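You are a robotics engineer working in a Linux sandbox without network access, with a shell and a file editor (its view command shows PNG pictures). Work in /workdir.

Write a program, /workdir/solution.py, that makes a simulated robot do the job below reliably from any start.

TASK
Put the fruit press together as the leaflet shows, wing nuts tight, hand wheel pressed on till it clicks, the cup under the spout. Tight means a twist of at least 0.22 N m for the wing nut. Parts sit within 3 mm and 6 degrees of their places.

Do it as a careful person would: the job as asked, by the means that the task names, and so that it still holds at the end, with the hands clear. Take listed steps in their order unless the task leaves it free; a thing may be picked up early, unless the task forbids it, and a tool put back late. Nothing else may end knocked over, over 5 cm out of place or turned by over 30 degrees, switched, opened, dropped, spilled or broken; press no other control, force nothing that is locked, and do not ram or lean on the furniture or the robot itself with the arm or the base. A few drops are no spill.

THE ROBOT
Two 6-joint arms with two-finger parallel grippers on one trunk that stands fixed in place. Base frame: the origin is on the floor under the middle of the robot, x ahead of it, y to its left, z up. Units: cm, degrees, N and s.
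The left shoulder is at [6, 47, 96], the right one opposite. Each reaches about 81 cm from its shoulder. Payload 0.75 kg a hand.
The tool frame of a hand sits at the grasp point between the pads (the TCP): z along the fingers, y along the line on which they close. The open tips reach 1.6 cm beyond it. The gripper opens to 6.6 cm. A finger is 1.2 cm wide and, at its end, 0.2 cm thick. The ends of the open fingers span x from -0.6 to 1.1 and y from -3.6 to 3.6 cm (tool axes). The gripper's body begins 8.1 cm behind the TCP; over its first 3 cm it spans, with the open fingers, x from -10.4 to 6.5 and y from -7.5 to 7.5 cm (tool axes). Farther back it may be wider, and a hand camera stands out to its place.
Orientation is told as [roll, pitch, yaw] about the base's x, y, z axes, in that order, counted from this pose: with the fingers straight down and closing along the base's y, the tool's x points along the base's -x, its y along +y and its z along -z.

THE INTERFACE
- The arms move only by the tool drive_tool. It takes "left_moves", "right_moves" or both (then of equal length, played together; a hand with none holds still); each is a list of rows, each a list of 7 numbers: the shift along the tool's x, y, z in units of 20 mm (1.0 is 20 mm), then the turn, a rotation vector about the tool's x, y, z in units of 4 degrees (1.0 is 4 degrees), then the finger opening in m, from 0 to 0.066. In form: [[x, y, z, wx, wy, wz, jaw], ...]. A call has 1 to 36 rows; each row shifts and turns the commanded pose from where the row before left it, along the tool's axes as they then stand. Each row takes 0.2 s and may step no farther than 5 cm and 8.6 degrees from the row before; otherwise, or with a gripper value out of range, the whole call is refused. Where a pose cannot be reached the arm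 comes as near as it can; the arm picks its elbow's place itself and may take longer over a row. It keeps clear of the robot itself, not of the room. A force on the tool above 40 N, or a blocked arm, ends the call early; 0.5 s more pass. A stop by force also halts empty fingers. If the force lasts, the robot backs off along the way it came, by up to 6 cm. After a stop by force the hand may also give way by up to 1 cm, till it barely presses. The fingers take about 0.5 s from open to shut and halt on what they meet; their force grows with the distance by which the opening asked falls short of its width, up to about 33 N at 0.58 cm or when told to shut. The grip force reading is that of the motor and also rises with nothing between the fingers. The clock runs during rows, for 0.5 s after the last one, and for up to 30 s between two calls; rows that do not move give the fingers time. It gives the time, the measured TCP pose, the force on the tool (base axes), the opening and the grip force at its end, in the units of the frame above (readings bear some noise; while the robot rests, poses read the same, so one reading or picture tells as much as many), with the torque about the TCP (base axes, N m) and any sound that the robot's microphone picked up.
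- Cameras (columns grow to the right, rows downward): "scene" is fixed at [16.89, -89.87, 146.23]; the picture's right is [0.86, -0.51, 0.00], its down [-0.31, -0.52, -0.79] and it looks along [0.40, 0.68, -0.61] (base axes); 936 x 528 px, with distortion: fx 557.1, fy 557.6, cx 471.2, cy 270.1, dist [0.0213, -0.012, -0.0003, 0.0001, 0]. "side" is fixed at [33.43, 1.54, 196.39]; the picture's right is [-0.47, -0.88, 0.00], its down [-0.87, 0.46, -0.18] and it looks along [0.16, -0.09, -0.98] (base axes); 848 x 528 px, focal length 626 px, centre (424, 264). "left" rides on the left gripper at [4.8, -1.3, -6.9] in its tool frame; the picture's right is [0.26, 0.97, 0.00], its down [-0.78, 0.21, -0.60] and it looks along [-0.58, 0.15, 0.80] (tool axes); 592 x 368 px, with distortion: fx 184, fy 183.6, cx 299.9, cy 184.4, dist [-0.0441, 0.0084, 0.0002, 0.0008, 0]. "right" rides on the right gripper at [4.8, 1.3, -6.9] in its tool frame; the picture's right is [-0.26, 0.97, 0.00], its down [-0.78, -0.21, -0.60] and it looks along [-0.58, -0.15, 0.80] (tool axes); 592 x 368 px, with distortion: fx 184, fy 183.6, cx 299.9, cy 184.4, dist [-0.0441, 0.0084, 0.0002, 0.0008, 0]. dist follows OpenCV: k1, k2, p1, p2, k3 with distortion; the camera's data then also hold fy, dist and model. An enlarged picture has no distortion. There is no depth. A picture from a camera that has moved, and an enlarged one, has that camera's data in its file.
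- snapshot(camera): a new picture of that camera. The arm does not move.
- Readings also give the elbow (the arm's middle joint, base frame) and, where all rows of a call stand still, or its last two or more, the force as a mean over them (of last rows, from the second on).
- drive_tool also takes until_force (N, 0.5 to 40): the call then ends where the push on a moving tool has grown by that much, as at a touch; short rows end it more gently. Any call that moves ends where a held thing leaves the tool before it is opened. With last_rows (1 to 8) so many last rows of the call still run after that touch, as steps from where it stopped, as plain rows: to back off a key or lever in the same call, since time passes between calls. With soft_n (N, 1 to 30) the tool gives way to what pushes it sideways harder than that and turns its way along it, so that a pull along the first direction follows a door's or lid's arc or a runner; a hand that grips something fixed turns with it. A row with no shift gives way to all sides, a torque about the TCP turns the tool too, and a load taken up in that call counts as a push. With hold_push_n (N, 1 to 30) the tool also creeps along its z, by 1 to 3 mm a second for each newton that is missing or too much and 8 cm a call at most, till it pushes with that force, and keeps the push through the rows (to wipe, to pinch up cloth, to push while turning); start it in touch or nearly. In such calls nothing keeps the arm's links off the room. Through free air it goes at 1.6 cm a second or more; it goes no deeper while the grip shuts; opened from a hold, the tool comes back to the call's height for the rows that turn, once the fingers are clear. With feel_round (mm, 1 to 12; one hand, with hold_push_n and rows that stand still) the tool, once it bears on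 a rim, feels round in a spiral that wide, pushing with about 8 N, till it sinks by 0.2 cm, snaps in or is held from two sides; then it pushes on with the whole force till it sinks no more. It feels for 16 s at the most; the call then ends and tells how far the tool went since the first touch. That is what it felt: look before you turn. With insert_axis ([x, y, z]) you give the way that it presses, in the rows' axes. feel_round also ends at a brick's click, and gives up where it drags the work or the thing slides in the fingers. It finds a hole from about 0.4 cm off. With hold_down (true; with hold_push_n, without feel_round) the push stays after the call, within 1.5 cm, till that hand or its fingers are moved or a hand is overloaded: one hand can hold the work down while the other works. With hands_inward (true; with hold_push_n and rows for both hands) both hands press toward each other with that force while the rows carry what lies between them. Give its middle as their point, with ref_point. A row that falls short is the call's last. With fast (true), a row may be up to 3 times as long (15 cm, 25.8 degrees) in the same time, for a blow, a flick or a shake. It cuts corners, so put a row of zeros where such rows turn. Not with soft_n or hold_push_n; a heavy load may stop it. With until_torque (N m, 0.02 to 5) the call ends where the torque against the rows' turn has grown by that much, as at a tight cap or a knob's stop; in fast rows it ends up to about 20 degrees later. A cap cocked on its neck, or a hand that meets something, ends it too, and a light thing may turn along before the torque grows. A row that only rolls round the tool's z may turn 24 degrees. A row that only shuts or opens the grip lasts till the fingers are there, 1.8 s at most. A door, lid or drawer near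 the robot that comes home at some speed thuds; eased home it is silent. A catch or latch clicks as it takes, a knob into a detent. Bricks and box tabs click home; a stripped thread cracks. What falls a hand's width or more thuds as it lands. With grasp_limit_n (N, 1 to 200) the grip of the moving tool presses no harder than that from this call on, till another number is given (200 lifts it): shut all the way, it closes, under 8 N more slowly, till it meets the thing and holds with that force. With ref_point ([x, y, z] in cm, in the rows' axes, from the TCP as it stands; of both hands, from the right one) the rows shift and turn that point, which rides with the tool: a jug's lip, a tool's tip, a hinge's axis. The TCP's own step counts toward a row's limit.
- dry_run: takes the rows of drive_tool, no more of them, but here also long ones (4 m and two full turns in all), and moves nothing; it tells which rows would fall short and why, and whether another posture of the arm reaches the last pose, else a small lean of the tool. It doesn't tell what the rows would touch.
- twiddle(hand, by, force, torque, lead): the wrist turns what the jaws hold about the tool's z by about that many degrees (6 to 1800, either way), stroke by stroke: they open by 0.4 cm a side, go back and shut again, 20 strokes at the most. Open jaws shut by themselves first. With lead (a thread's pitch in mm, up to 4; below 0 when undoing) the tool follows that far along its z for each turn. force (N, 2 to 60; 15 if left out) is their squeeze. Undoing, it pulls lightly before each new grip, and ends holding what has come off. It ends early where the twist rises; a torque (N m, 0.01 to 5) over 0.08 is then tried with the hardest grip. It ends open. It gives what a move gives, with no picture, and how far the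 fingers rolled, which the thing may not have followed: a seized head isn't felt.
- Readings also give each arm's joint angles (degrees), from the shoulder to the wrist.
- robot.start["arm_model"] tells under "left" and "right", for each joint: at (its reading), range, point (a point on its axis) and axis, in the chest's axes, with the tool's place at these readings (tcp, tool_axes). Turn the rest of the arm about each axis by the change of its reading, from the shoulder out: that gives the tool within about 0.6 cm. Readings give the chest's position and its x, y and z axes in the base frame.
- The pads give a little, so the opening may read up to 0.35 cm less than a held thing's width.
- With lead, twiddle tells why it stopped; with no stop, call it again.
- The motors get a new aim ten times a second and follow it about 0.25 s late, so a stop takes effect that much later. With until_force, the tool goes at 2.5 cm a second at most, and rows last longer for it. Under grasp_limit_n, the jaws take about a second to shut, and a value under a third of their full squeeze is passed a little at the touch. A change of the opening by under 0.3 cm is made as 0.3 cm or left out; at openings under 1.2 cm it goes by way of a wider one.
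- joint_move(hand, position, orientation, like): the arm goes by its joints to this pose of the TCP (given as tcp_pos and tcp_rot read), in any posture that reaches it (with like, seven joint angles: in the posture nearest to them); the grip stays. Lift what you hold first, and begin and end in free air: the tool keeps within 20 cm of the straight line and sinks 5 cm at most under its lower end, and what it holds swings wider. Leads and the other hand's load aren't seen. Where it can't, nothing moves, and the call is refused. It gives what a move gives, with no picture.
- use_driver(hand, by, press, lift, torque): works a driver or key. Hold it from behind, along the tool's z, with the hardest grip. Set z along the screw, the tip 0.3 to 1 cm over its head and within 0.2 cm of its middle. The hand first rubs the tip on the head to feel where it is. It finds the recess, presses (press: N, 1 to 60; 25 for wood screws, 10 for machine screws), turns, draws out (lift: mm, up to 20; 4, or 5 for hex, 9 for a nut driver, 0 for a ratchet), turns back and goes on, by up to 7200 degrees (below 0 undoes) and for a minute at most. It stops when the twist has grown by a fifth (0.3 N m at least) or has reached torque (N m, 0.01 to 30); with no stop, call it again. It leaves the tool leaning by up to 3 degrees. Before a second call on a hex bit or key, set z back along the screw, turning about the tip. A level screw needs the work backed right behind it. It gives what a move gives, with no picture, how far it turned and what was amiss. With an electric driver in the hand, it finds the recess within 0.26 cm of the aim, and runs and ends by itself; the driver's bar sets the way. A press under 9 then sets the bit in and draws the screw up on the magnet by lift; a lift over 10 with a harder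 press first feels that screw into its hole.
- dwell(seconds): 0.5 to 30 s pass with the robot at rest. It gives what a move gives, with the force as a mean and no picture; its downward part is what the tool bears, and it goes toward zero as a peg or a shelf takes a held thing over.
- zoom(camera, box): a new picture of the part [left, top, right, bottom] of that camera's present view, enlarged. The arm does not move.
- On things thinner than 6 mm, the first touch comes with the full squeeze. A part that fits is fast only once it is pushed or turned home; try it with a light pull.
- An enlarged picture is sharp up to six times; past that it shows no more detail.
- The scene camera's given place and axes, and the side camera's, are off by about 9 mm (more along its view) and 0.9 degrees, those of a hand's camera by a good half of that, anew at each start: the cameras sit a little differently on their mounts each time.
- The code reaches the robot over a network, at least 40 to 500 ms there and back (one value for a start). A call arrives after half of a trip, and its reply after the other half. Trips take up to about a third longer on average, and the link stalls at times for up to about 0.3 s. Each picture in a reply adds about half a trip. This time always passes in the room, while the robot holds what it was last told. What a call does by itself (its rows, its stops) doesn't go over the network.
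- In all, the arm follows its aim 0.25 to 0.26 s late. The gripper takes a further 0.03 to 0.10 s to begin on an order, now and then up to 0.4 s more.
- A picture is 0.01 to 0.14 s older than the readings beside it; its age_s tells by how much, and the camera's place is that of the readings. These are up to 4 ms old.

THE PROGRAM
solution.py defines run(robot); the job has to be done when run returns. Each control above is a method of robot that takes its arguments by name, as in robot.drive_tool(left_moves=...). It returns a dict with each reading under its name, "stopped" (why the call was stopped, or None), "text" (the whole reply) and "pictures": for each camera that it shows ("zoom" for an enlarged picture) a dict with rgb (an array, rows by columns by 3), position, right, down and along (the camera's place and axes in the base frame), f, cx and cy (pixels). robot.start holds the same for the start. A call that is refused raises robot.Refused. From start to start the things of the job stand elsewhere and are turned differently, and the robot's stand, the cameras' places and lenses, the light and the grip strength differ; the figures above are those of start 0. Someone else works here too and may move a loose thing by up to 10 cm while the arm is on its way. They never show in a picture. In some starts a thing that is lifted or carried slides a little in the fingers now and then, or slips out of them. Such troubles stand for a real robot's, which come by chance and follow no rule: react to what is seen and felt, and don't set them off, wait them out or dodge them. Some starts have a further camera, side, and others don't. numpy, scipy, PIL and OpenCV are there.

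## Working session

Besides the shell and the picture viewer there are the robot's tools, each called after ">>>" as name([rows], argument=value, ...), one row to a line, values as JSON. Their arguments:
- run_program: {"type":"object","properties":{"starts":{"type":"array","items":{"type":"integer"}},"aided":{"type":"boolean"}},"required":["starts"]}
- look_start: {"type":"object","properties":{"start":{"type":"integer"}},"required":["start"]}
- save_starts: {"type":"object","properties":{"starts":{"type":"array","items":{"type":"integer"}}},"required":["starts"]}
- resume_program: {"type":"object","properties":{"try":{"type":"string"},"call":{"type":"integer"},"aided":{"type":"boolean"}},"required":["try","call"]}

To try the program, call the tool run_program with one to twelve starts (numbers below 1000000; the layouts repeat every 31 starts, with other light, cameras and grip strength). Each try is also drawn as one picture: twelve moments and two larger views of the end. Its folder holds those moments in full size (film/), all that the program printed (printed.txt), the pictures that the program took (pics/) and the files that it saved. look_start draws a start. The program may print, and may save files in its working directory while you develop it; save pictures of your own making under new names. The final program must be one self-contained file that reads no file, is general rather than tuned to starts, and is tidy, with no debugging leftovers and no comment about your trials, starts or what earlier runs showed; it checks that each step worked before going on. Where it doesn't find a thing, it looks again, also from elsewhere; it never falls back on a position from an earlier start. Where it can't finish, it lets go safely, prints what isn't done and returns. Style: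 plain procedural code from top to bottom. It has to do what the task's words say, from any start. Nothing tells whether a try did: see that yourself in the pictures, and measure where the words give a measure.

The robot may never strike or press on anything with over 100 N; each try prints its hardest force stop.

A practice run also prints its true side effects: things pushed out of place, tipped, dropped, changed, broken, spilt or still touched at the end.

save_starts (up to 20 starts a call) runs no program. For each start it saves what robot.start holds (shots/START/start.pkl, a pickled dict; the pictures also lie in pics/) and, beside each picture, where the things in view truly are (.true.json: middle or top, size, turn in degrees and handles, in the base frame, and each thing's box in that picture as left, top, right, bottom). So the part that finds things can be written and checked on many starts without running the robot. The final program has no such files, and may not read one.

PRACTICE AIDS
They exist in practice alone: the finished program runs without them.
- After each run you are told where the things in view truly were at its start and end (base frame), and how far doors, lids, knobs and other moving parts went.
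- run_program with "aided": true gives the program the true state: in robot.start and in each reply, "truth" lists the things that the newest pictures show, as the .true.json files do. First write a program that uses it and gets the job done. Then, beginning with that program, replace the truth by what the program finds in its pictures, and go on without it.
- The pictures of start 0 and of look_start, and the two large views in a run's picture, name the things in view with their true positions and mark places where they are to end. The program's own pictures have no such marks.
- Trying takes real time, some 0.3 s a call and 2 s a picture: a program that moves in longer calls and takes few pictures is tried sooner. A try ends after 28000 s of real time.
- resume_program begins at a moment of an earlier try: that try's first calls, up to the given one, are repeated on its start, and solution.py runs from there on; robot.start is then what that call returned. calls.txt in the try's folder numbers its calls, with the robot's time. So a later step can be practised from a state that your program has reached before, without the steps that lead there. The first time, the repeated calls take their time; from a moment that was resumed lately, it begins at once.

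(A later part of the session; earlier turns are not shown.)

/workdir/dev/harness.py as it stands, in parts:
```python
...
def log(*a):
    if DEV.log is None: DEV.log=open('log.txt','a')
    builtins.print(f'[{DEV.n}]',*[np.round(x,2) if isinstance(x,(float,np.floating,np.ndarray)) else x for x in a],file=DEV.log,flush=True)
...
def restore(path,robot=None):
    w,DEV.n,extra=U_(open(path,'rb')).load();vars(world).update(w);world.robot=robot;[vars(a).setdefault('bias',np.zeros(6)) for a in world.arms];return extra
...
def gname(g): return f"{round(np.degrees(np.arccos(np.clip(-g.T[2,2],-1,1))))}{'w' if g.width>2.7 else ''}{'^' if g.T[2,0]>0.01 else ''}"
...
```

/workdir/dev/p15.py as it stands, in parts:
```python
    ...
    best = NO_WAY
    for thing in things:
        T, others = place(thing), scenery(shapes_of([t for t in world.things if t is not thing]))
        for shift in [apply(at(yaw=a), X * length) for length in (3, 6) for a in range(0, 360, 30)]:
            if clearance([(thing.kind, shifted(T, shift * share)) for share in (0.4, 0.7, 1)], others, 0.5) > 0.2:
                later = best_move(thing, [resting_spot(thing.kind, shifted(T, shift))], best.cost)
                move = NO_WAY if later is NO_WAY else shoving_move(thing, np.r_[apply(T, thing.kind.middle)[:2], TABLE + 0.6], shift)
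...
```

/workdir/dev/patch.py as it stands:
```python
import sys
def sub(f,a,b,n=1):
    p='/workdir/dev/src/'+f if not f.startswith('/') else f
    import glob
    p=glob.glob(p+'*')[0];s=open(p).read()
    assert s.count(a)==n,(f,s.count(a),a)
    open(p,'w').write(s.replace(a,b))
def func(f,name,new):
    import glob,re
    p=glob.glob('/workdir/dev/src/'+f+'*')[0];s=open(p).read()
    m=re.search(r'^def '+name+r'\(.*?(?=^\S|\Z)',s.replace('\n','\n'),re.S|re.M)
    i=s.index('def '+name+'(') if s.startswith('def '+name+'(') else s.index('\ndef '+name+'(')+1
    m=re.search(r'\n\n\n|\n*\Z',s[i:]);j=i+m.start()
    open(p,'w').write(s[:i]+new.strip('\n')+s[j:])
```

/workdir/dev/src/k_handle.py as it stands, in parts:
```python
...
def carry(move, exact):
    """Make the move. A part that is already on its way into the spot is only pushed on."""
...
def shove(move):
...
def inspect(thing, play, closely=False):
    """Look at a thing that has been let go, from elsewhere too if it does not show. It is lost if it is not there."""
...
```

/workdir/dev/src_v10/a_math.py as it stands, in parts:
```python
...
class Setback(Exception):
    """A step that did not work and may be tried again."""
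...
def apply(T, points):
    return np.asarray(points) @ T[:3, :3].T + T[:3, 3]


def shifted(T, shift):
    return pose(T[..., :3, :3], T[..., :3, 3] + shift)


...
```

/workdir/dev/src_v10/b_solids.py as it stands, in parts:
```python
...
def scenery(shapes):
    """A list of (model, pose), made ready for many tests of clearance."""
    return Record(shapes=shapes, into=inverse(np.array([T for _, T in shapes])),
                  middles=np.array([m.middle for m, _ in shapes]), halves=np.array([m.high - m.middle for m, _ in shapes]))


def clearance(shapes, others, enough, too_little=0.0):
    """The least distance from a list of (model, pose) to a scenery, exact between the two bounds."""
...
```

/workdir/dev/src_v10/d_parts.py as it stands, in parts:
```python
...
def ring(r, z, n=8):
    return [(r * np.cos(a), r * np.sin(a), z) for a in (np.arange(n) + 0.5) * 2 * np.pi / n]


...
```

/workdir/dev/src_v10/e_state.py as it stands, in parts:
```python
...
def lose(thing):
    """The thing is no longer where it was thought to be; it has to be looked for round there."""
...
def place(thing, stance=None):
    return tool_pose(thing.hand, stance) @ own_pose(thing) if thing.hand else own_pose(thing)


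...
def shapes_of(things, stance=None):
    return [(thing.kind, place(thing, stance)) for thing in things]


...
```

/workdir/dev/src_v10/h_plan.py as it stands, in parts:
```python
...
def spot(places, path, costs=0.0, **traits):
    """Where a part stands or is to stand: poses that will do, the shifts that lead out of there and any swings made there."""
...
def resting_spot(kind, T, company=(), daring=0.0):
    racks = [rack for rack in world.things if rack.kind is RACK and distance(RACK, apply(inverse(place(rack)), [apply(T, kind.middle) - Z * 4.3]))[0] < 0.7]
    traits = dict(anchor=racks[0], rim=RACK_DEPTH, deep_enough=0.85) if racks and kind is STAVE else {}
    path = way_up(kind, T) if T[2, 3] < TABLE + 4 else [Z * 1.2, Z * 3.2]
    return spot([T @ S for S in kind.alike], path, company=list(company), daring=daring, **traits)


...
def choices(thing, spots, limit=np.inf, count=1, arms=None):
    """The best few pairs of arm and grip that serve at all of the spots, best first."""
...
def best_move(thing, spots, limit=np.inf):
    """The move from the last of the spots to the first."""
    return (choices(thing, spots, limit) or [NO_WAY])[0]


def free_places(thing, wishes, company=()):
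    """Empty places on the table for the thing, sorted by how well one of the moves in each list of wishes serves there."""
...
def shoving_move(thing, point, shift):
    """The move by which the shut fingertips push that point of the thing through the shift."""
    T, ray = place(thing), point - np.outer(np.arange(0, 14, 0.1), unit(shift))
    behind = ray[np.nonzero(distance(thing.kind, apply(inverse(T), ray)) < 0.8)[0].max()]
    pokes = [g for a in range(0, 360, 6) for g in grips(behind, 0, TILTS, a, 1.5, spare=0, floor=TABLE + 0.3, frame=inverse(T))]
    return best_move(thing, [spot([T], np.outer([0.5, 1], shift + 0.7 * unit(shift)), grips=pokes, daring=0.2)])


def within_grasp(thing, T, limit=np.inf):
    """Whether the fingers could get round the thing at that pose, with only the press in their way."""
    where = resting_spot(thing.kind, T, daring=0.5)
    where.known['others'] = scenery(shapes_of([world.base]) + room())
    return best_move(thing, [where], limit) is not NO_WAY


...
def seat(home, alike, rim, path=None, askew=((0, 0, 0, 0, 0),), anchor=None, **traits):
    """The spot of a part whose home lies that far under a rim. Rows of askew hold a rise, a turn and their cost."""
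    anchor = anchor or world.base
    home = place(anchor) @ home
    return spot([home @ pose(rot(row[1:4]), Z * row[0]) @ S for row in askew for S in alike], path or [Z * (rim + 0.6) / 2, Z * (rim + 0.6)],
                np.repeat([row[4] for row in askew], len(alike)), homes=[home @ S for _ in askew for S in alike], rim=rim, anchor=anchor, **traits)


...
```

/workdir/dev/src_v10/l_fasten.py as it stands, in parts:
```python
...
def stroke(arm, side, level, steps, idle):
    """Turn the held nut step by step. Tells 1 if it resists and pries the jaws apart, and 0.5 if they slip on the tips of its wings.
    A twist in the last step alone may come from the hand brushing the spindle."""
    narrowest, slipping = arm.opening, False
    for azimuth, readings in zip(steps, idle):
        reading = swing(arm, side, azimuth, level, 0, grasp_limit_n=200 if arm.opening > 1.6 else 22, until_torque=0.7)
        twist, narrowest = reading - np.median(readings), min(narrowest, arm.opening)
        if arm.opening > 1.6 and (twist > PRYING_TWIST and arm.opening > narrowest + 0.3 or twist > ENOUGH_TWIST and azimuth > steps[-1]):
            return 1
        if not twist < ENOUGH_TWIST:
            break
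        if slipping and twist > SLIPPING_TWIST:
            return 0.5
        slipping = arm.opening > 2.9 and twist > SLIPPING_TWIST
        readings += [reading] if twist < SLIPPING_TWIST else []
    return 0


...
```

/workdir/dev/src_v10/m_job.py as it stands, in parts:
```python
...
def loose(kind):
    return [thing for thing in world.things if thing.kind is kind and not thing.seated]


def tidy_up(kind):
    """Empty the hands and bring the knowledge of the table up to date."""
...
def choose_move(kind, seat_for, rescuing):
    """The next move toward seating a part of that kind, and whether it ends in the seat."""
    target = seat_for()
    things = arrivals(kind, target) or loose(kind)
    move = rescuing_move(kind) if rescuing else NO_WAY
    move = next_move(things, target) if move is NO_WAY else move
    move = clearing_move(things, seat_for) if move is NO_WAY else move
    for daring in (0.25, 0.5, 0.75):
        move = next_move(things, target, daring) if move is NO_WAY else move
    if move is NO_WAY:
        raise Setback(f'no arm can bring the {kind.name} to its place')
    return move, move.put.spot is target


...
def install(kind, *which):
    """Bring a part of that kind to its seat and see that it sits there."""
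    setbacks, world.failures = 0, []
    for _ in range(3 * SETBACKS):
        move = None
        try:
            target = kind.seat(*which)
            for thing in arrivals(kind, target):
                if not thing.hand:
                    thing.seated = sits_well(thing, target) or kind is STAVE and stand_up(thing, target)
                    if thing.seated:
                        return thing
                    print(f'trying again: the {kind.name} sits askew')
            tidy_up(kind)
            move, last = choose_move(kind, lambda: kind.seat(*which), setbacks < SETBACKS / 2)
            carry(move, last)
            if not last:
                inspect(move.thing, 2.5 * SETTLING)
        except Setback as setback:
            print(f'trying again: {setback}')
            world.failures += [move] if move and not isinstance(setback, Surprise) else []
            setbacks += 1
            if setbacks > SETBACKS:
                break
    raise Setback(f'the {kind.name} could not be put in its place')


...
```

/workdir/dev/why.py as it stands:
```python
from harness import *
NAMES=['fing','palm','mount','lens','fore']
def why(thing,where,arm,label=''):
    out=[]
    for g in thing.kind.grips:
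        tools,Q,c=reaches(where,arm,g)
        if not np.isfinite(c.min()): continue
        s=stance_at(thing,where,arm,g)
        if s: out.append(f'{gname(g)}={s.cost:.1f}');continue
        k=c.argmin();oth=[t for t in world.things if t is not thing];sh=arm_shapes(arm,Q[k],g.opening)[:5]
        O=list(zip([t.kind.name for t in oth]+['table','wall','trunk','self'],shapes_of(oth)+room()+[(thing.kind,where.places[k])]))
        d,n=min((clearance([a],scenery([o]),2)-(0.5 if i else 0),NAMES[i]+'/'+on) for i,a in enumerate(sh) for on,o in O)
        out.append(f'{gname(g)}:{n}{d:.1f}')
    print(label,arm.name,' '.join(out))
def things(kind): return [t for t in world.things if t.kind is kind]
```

```bash
cd /workdir/runs; for d in 05[2-5]_start*; do if grep -q "MOVE nut.*relay" $d/log.txt; then echo "== $d"; grep -h "nut pose\|MOVE nut\|SAY" $d/log.txt | awk '/MOVE nut/{print; next} /SAY/{print;next} /lean 90|lean 1[01]/{r=$0; sub(/.*lean/,"lean",r); if(r!=p) print "     ",$0; p=r}' | cut -c1-130 | head -14; fi; done | head -150
```

```text
== 052_start137
[90] MOVE nut right 80w cost 10.2 [ 50.3  -13.16] relay [34.    4.69] idx 0 open 4.8 4.8
      [95]   nut pose [ 50.3  -13.16  74.84] lean 90 roll 0 yaw 23
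      [119]   nut pose [33.93  4.82 74.84] lean 90 roll -20 yaw 40
[382] SAY trying again: the stave is not where it was put
[509] SAY trying again: the stave is not where it was put
[863] SAY trying again: the stave has shifted
[877] SAY trying again: the fingers did not get round the stave
[892] SAY trying again: the fingers did not get round the stave
[908] SAY trying again: the fingers did not get round the stave
[926] SAY trying again: the fingers did not get round the stave
[940] SAY trying again: the arm met something on its way
[953] SAY trying again: the arm met something on its way
[953] SAY giving up: the stave could not be put in its place; not done: the staves, the hoop, the left sleeve, the right sleeve, t
== 052_start138
[45] MOVE nut right 54w^ cost 18.1 [ 59.59 -16.34] relay [33.32 -3.55] idx 0 open 5.0 5.0
      [49]   nut pose [ 59.59 -16.34  74.87] lean 90 roll 0 yaw -40
      [52]   nut pose [ 59.59 -16.35  74.87] lean 90 roll -0 yaw -40
      [72]   nut pose [33.42 -3.44 74.84] lean 90 roll -20 yaw -60
[342] SAY trying again: the arm met something on its way
[533] SAY trying again: the hoop is not where it was
[688] MOVE nut left 90w cost 4.0 [38.02 44.05] direct idx 4 open 4.8 4.8
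      [693]   nut pose [38.02 44.05 74.84] lean 90 roll 20 yaw -1
[693] SAY trying again: the nut has shifted
[695] MOVE nut left 80w cost 4.9 [37.95 44.11] direct idx 5 open 4.6 4.6
      [699]   nut pose [37.95 44.11 74.84] lean 90 roll 0 yaw -1
[699] SAY trying again: the nut has shifted
[701] MOVE nut left 90w cost 4.1 [37.95 44.14] direct idx 4 open 4.8 4.8
      [705]   nut pose [37.95 44.14 74.84] lean 90 roll -0 yaw -2
== 052_start150
[249] SAY trying again: the stave is not where it was put
[369] SAY trying again: the stave is not where it was put
[475] SAY trying again: the stave is not where it was put
[495] SAY trying again: the stave has shifted
[641] SAY trying again: the stave is not where it was put
[694] SAY trying again: the arm met something on its way
[777] SAY trying again: the arm met something on its way
[994] SAY trying again: the fingers missed the stave
[1070] MOVE nut right 90 cost 14.2 [ 45.79 -19.35] relay [40.3  -7.31] idx 0 open 3.1 3.1
      [1074]   nut pose [ 45.79 -19.35  74.84] lean 90 roll -20 yaw 98
[1074] SAY trying again: the nut has shifted
[1076] MOVE nut right 140w^ cost 12.1 [ 45.66 -19.22] relay [40.    7.84] idx 0 open 4.1 4.6
      [1080]   nut pose [ 45.66 -19.23  74.84] lean 90 roll -20 yaw 97
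      [1108]   nut pose [40.2   7.94 74.84] lean 90 roll 20 yaw 100
== 053_start155
[155] MOVE nut right 135w cost 13.0 [ 69.4 -27.8] relay [ 43.88 -36.16] askew [ 0. 90.] gc 1.0 open 4.1 4.6
      [160]   nut pose [ 69.4  -27.8   74.85] lean 90 roll -20 yaw 118
      [185]   nut pose [ 43.88 -36.16  74.84] lean 90 roll 20 yaw 100
== 053_start171
[259] MOVE nut left 118w cost 14.3 [43.87  5.  ] relay [63.8  44.45] askew [ 0. 90.] gc 2.7 open 4.1 5.0
      [263]   nut pose [43.87  5.   74.84] lean 90 roll 20 yaw -3
[263] SAY trying again: the nut has shifted
[265] MOVE nut left 125w cost 11.7 [43.91  5.06] relay [35.69 43.84] askew [ 0. 90.] gc 0.8 open 4.1 4.6
      [269]   nut pose [43.91  5.06 74.84] lean 90 roll 20 yaw -2
      [294]   nut pose [35.69 43.84 74.84] lean 90 roll -20 yaw 100
== 053_start186
[299] MOVE nut right 118w^ cost 14.2 [ 62.87 -31.46] relay [ 44.2  -19.55] askew [ 0. 90.] gc 0.6 open 4.1 4.6
      [304]   nut pose [ 62.87 -31.47  74.82] lean 90 roll -20 yaw 48
[305] SAY trying again: the arm met something on its way
[307] MOVE nut right 125w cost 16.0 [ 62.86 -31.47] relay [46.2   7.55] askew [ 0. 90.] gc 0.8 open 4.1 4.6
[309] SAY trying again: the arm met something on its way
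[311] MOVE nut right 118w cost 20.8 [ 62.86 -31.47] relay [42.1  -2.16] askew [ 0. 90.] gc 0.6 open 4.1 4.6
[330] SAY trying again: the fingers missed the nut
[336] MOVE nut right 129w cost 17.9 [ 64.26 -31.55] relay [42.1  -2.16] askew [ 0. 90.] gc 0.2 open 4.1 4.8
      [341]   nut pose [ 64.26 -31.55  75.26] lean 119 roll -0 yaw 47
      [345]   nut pose [ 64.25 -31.55  75.26] lean 119 roll -0 yaw 46
      [366]   nut pose [42.1  -2.16 74.84] lean 90 roll -20 yaw 100
== 054_start191
      [155]   nut pose [31.48  1.3  74.84] lean 90 roll -0 yaw 35
      [444]   nut pose [31.85 13.46 74.84] lean 90 roll 0 yaw -76
[706] MOVE nut left 90w cost 3.6 [31.5   1.26] direct askew [0.  0.2] gc 0.0 open 4.8 4.8
      [711]   nut pose [31.5   1.26 74.84] lean 90 roll -0 yaw 35
[872] MOVE nut left 90w^ cost 9.6 [31.88 13.45] relay [33.58  1.1 ] askew [ 0. 90.] gc 0.0 open 4.8 4.8
      [878]   nut pose [31.88 13.45 74.82] lean 90 roll -0 yaw -76
[878] SAY trying again: the nut is not where it was
[883] MOVE nut right 90w^ cost 4.5 [35.11  5.27] direct askew [0.  0.2] gc 0.0 open 4.6 4.6
      [888]   nut pose [35.11  5.27 74.84] lean 90 roll -20 yaw -56
      [892]   nut pose [35.18  5.32 74.84] lean 90 roll -20 yaw -55
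== 054_start214
[327] SAY trying again: the stave did not go in
[792] MOVE nut right 100w cost 9.5 [ 57.99 -26.35] relay [34.76 -2.16] askew [ 0. 90.] gc 0.2 open 4.8 4.8
      [798]   nut pose [ 57.99 -26.35  74.88] lean 90 roll -0 yaw 168
      [822]   nut pose [34.76 -2.16 74.84] lean 90 roll -20 yaw 100
[824] MOVE nut left 100w cost 4.0 [34.64 -2.12] direct askew [0. 0.] gc 0.2 open 4.6 4.6
      [829]   nut pose [34.64 -2.12 74.84] lean 90 roll -20 yaw 99
[993] MOVE nut right 90 cost 14.3 [33.36  8.84] relay [ 65.07 -43.31] askew [ 0. 90.] gc 4.4 open 3.1 3.1
      [1001]   nut pose [33.36  8.84 74.83] lean 90 roll -0 yaw 66
      [1025]   nut pose [ 65.07 -43.31  74.84] lean 90 roll 20 yaw 40
[1027] MOVE nut right 90w cost 3.6 [ 64.99 -43.44] direct askew [0. 0.] gc 0.0 open 4.6 4.6
      [1031]   nut pose [ 64.99 -43.44  74.84] lean 90 roll 20 yaw 45
[1157] SAY trying again: the arm met something on its way
== 055_start248
[152] MOVE nut right 118w cost 12.8 [ 70.03 -27.98] relay [ 44.4  -22.85] askew [ 0. 90.] gc 0.6 open 4.6 4.6
      [157]   nut pose [ 70.04 -27.98  74.83] lean 90 roll -20 yaw 102
      [185]   nut pose [ 44.4  -22.85  74.84] lean 90 roll 20 yaw 160
[194] SAY trying again: the strainer is not where it was
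[244] SAY trying again: the strainer slipped out of the fingers
[1008] MOVE nut left 90w cost 3.8 [43.75 17.98] direct askew [0. 0.] gc 0.0 open 4.8 4.8
      [1013]   nut pose [43.75 17.98 74.86] lean 90 roll 0 yaw 81
[1364] MOVE nut right 110w cost 5.1 [ 45.02 -22.64] direct askew [0. 0.] gc 0.4 open 4.6 4.6
      [1371]   nut pose [ 45.02 -22.64  74.83] lean 90 roll 20 yaw 160
== 055_start252
[639] SAY trying again: the sleeve slipped out of the fingers
[763] MOVE nut right 80w^ cost 9.1 [ 32.11 -10.66] relay [32.92  0.9 ] askew [ 0. 90.] gc 0.2 open 4.8 4.8
      [768]   nut pose [ 32.11 -10.66  74.85] lean 90 roll 0 yaw -73
      [772]   nut pose [ 32.11 -10.66  74.85] lean 90 roll -0 yaw -72
      [792]   nut pose [32.92  0.9  74.84] lean 90 roll -20 yaw -0
[794] MOVE nut left 90w cost 3.6 [33.29  0.75] direct askew [0. 0.] gc 0.0 open 4.6 4.6
      [799]   nut pose [33.29  0.75 74.84] lean 90 roll -20 yaw 1
[808] SAY trying again: the nut slipped out of the fingers
[815] MOVE nut left 80w cost 6.7 [27.14  2.24] direct askew [0. 0.] gc 0.2 open 4.6 4.6
      [820]   nut pose [27.14  2.24 74.83] lean 90 roll -20 yaw 105
[1032] MOVE nut right 90w cost 4.0 [ 31.55 -20.71] direct askew [0. 0.] gc 0.0 open 4.8 4.8
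      [1039]   nut pose [ 31.55 -20.71  74.85] lean 90 roll 0 yaw -157
== 055_start258
[691] MOVE nut left 50w^ cost 9.5 [45.81 16.67] direct askew [0.  0.1] gc 0.9 open 4.8 4.8
      [695]   nut pose [45.81 16.67 74.84] lean 90 roll 0 yaw 147
[954] MOVE nut right 62w cost 9.9 [46.46 -7.52] relay [ 38.27 -20.45] askew [ 0. 90.] gc 0.6 open 4.8 4.8
      [961]   nut pose [46.46 -7.52 74.84] lean 90 roll 0 yaw 33
      [985]   nut pose [ 38.27 -20.45  74.84] lean 90 roll 20 yaw 120
[987] MOVE nut right 90w cost 3.5 [ 38.55 -20.48] direct askew [0.  0.1] gc 0.0 open 4.6 4.6
== 055_start274
[177] SAY trying again: the stave has turned in the fingers
[286] SAY trying again: the stave is not where it was
[764] SAY trying again: the stave did not go in
[778] SAY trying again: the stave sits badly in the fingers
[986] MOVE nut right 110w cost 10.2 [ 45.69 -19.26] relay [44.02  3.55] askew [ 0. 90.] gc 0.4 open 4.8 4.8
      [991]   nut pose [ 45.69 -19.26  74.84] lean 90 roll -0 yaw 97
      [1014]   nut pose [44.02  3.55 74.84] lean 90 roll 20 yaw 120
[1016] MOVE nut right 118w cost 9.7 [44.01  3.04] relay [46.23  5.31] askew [ 0. 90.] gc 0.6 open 4.6 4.6
      [1020]   nut pose [44.01  3.04 74.83] lean 90 roll 20 yaw 121
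[1036] SAY trying again: the nut slipped out of the fingers
[1043] MOVE nut left 100w^ cost 13.8 [53.44 10.59] relay [62.5  35.15] askew [ 0. 90.] gc 2.3 open 5.0 5.0
      [1050]   nut pose [53.44 10.59 74.84] lean 90 roll 0 yaw 57
      [1054]   nut pose [53.44 10.59 74.84] lean 90 roll -0 yaw 57
      [1075]   nut pose [62.5  35.15 74.84] lean 90 roll -20 yaw 160
```

```bash
cd /workdir/dev; cat > p27.py <<'E'
from patch import *
sub('l_',"if arm.opening > 1.6 and (twist > PRYING_TWIST","if arm.opening > 1.35 and (twist > PRYING_TWIST")
func('h_','relay','''def onward_cost(thing, target, stop, limit):
    """What it costs to go on from the stop to the target. A nut that is let go there rolls onto either wing."""
    if thing.kind is not NUT:
        return best_move(thing, [target, stop], limit).cost
    rolled = [resting_spot(NUT, stop.places[0] @ at(yaw=a), stop.company, stop.daring) for a in (20, -20)]
    direct = [best_move(thing, [target, where], limit).cost for where in rolled]
    return np.mean(np.minimum(direct, [min(direct) + best_move(thing, [where]).cost + 14 for where in rolled])) if min(direct) < limit else np.inf


def relay(thing, source, target, puts, limit, company=()):
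    """The cheapest pair of moves by way of a free place on the table, told as its first move at the cost of both."""
    best = NO_WAY
    takes = [move for arm in world.arms for move in choices(thing, [source], count=len(puts) + 1, arms=[arm])]
    for stop in islice(free_places(thing, [puts, takes], company), 12 if limit < np.inf else 60) if takes else []:
        later = onward_cost(thing, target, stop, limit - 6)
        first = best_move(thing, [stop, source], limit - 5 - later) if later < limit else NO_WAY
        if first is not NO_WAY:
            best = first
            best.cost = limit = first.cost + later + 4
        if limit < puts[0].cost + 9:
            break
    return best
''')
sub('h_','''def within_grasp(''','''def nudging_move(thing):
    """A move in which the fingertips push the thing along the table, to where there is more room to grasp it."""
    T, best = place(thing), NO_WAY
    others = scenery(shapes_of([t for t in world.things if t is not thing]))
    point = apply(T, thing.kind.middle) * [1, 1, 0] + Z * (TABLE + 0.5)
    for shift in np.array(ring(4.5, 0, 16)) if T[2, 3] < TABLE + 4 else []:
        rooms = [clearance([(thing.kind, shifted(T, shift * share))], others, 6) for share in (0.3, 0.6, 1)]
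        later = min(best_move(thing, [resting_spot(thing.kind, shifted(T, shift))]).cost, 20) - rooms[-1] if min(rooms) > 0.3 else np.inf
        move = shoving_move(thing, point, shift) if later < best.cost else NO_WAY
        if move.cost + later < best.cost:
            best, move.cost = move, move.cost + later
    return best


def within_grasp(''')
sub('m_','''    if move is NO_WAY:
        raise Setback(f'no arm can bring the {kind.name} to its place')
    return move, move.put.spot is target''','''    for thing in things:
        move = nudging_move(thing) if move is NO_WAY else move
    if move is NO_WAY:
        raise Setback(f'no arm can bring the {kind.name} to its place')
    return move, move.put.spot is target''')
sub('m_','''            carry(move, last)
            if not last:
                inspect(move.thing, 2.5 * SETTLING)
''','''            if not move.grip.width:
                shove(move)
                lose(move.thing)
                continue
            carry(move, last)
            if not last:
                inspect(move.thing, 2.5 * SETTLING)
''')
E
python p27.py; cat > t_274.py <<'E'
from why import *
restore('/workdir/runs/055_start274/ck_1352.pkl');world.failures=[]
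n=loose(NUT)[0]
t0=time.time();m,last=choose_move(NUT,lambda:NUT.seat(-1),True);print(m.arm.name,m.cost,m.grip.width,m.take.spot.path,(place(n)@m.grip.T)[:3,2:],time.time()-t0)
for run,ck,side in (('055_start274',984,1),('055_start258',None,-1),('055_start252',None,1),('054_start214',None,1),('054_start214',-1,-1)):
    L=[l for l in open(f'/workdir/runs/{run}/log.txt') if 'CHECKPOINT' in l]
    l=[l for l in L if (' 17 ' if side==1 else ' 19 ') in l.split('real')[0]][0]
    restore(f'/workdir/runs/{run}/ck_{l[1:].split("]")[0]}.pkl');world.failures=[]
    t0=time.time();m,last=choose_move(NUT,lambda:NUT.seat(side),True);print(run,side,m.arm.name,round(m.cost,1),last,place(m.thing)[:2,3],m.put.spot.places[0][:2,3],round(time.time()-t0,1))
    if not last:
        print('   ',[round(best_move(m.thing,[NUT.seat(side),resting_spot(NUT,m.put.spot.places[0]@at(yaw=a))]).cost,1) for a in (20,-20)])
E
python t_274.py
```

```text
left -1.078719080398751 0 [[-2.16  1.44  0.  ]
 [-4.32  2.89  0.  ]] [[ 0.02 49.4 ]
 [-0.21  4.7 ]
 [-0.98 76.05]] 10.282611608505249
055_start274 1 right 10.7 False [ 45.69 -19.26] [42.5   5.15] 14.0
    [np.float64(4.5), np.float64(4.6)]
055_start258 -1 right 10.0 False [46.46 -7.52] [ 38.27 -20.45] 23.8
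    [np.float64(3.5), np.float64(3.6)]
055_start252 1 right 10.1 False [ 31.55 -20.71] [32.03  0.16] 33.8
    [np.float64(4.0), np.float64(3.7)]
054_start214 1 right 9.2 False [ 57.99 -26.35] [34.87 -1.55] 9.9
    [np.float64(3.8), np.float64(3.8)]
054_start214 -1 left 13.3 False [33.36  8.84] [35.07 -2.69] 30.1
    [np.float64(3.5), np.float64(3.6)]
```

```bash
cd /workdir/dev; cat > cfg.py <<'E'
def hook():
    def nudge_test():
        for t in loose(NUT)+loose(SLEEVE)[:0]:
            for k in range(2):
                a=place(t);m=nudging_move(t)
                if m is NO_WAY: log('no nudge');break
                try:
                    shove(m);lose(t);tidy_up(t.kind)
                    log('NUDGED',t.kind.name,a[:3,3],'->',place(t)[:3,3],'shift',m.take.spot.path[-1],m.arm.name,gname(m.grip))
                except Setback as e: log('SAY',e)
    G['STEPS']=[('x',nudge_test)]
E
cat ../solution.py
```

```text
import sys; sys.path.insert(0,'/workdir/dev')
from full import run
```

>>> run_program(starts=[274,155], aided=true)

```text
start 274: the program ran to its end; ended at 316 s after 124 calls; force stops 0; side effects: none; picture: runs/056_start274/film.png
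truly, at the start (base frame, cm): oak stave middle [53.3, 36.8, 79.3], turned -91.0 degrees; oak stave middle [53.2, 31.7, 79.3], turned -91.0 degrees; oak stave middle [53.1, 26.5, 79.3], turned -91.0 degrees; oak stave middle [52.9, 21.3, 79.3], turned -91.0 degrees; oak stave middle [52.8, 16.1, 79.3], turned -91.0 degrees; oak stave middle [55.6, -24.0, 79.3], turned -97.0 degrees; oak stave middle [54.9, -29.1, 79.3], turned -97.0 degrees; oak stave middle [54.3, -34.3, 79.3], turned -97.0 degrees; oak stave middle [53.6, -39.5, 79.3], turned -97.0 degrees; oak stave middle [53.0, -44.6, 79.3], turned -97.0 degrees; post sleeve middle [45.1, 21.9, 77.0], turned -61.0 degrees; post sleeve middle [71.7, -42.9, 77.0], turned -66.0 degrees; strainer disc middle [41.3, 13.6, 75.5], turned 1.0 degrees; basket hoop middle [69.0, -30.4, 74.7], turned -88.0 degrees; press yoke middle [68.5, 12.4, 79.3], turned 74.0 degrees; enamel juice cup middle [38.9, -0.9, 75.9], turned -55.0 degrees
truly, at the end (base frame, cm): oak stave middle [53.3, 36.8, 79.3], turned -91.0 degrees; oak stave middle [53.2, 31.7, 79.3], turned -91.0 degrees; oak stave middle [53.1, 26.5, 79.3], turned -91.0 degrees; oak stave middle [52.9, 21.3, 79.3], turned -91.0 degrees; oak stave middle [52.8, 16.1, 79.3], turned -91.0 degrees; oak stave middle [55.6, -24.0, 79.3], turned -97.0 degrees; oak stave middle [54.9, -29.1, 79.3], turned -97.0 degrees; oak stave middle [54.3, -34.3, 79.3], turned -97.0 degrees; oak stave middle [53.6, -39.5, 79.3], turned -97.0 degrees; oak stave middle [53.0, -44.6, 79.3], turned -97.0 degrees; post sleeve middle [45.1, 21.9, 77.0], turned -61.0 degrees; post sleeve middle [71.7, -42.9, 77.0], turned -66.0 degrees; strainer disc middle [41.3, 13.6, 75.5], turned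 1.0 degrees; basket hoop middle [69.0, -30.4, 74.7], turned -88.0 degrees; press yoke middle [68.5, 12.4, 79.3], turned 74.0 degrees; enamel juice cup middle [38.9, -0.9, 75.9], turned -55.0 degrees

start 155: the program ran to its end; ended at 217 s after 89 calls; force stops 0; side effects: none; picture: runs/056_start155/film.png
truly, at the start (base frame, cm): oak stave middle [60.4, 29.7, 79.3], turned -106.0 degrees; oak stave middle [58.9, 24.7, 79.3], turned -106.0 degrees; oak stave middle [57.5, 19.8, 79.3], turned -106.0 degrees; oak stave middle [56.0, 14.8, 79.3], turned -106.0 degrees; oak stave middle [54.5, 9.8, 79.3], turned -106.0 degrees; oak stave middle [56.0, -29.6, 79.3], turned -90.0 degrees; oak stave middle [56.0, -34.8, 79.3], turned -90.0 degrees; oak stave middle [56.0, -40.0, 79.3], turned -90.0 degrees; oak stave middle [56.0, -45.2, 79.3], turned -90.0 degrees; oak stave middle [56.0, -50.4, 79.3], turned -90.0 degrees; post sleeve middle [46.7, 27.0, 77.0], turned 155.0 degrees; post sleeve middle [39.0, -11.0, 77.0], turned 52.0 degrees; strainer disc middle [41.0, 35.9, 75.5], turned 28.0 degrees; basket hoop middle [77.0, -40.5, 74.7], turned 85.0 degrees; press yoke middle [72.1, 25.0, 79.3], turned 94.0 degrees; enamel juice cup middle [41.2, 4.8, 75.9], turned -101.0 degrees
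truly, at the end (base frame, cm): oak stave middle [60.4, 29.7, 79.3], turned -106.0 degrees; oak stave middle [58.9, 24.7, 79.3], turned -106.0 degrees; oak stave middle [57.5, 19.8, 79.3], turned -106.0 degrees; oak stave middle [56.0, 14.8, 79.3], turned -106.0 degrees; oak stave middle [54.5, 9.8, 79.3], turned -106.0 degrees; oak stave middle [56.0, -29.6, 79.3], turned -90.0 degrees; oak stave middle [56.0, -34.8, 79.3], turned -90.0 degrees; oak stave middle [56.0, -40.0, 79.3], turned -90.0 degrees; oak stave middle [56.0, -45.2, 79.3], turned -90.0 degrees; oak stave middle [56.0, -50.4, 79.3], turned -90.0 degrees; post sleeve middle [46.7, 27.0, 77.0], turned 155.0 degrees; post sleeve middle [39.0, -11.0, 77.0], turned 52.0 degrees; strainer disc middle [41.0, 35.9, 75.5], turned 28.0 degrees; basket hoop middle [77.0, -40.5, 74.7], turned 85.0 degrees; press yoke middle [72.1, 25.0, 79.3], turned 94.0 degrees; enamel juice cup middle [41.2, 4.8, 75.9], turned -101.0 degrees
```

```bash
cd /workdir/runs; for s in 274 155; do grep -h "NUDGED\|SAY\|no nudge\|Trace\|Error\|LOCATE" 056_start$s/log.txt; done
```

```text
[62]   LOCATE nut True [ 44.32 -24.15  74.84]
[62] NUDGED nut [ 45.76 -18.93  74.83] -> [ 44.32 -24.15  74.84] shift [-2.89 -4.32  0.  ] right 90
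[81]   LOCATE nut True [ 43.2  -20.18  74.83]
[81] NUDGED nut [ 44.32 -24.15  74.84] -> [ 43.2  -20.18  74.83] shift [-1.01  5.1   0.  ] right 90
[104]   LOCATE nut True [50.57  7.03 74.84]
[104] NUDGED nut [53.52 10.98 74.84] -> [50.57  7.03 74.84] shift [-2.89 -4.32  0.  ] left 100^
[122]   LOCATE nut True [45.92  5.87 74.84]
[122] NUDGED nut [50.57  7.03 74.84] -> [45.92  5.87 74.84] shift [-5.1  -1.01  0.  ] left 101
[68]   LOCATE nut True [39.98 18.71 74.84]
[68] NUDGED nut [43.91 17.89 74.84] -> [39.98 18.71 74.84] shift [-5.1  -1.01  0.  ] left 90
[88]   LOCATE nut True [36.43 18.1  74.83]
[88] NUDGED nut [39.98 18.71 74.84] -> [36.43 18.1  74.83] shift [-5.1  -1.01  0.  ] left 90
[88] no nudge
```

```bash
cd /workdir/dev; : > cfg.py; cp -r src src_v11; df -h /workdir | tail -1; du -sh /workdir/runs
```

```text
/dev/vda        252G   23G   59G  28% /
21G	/workdir/runs
```

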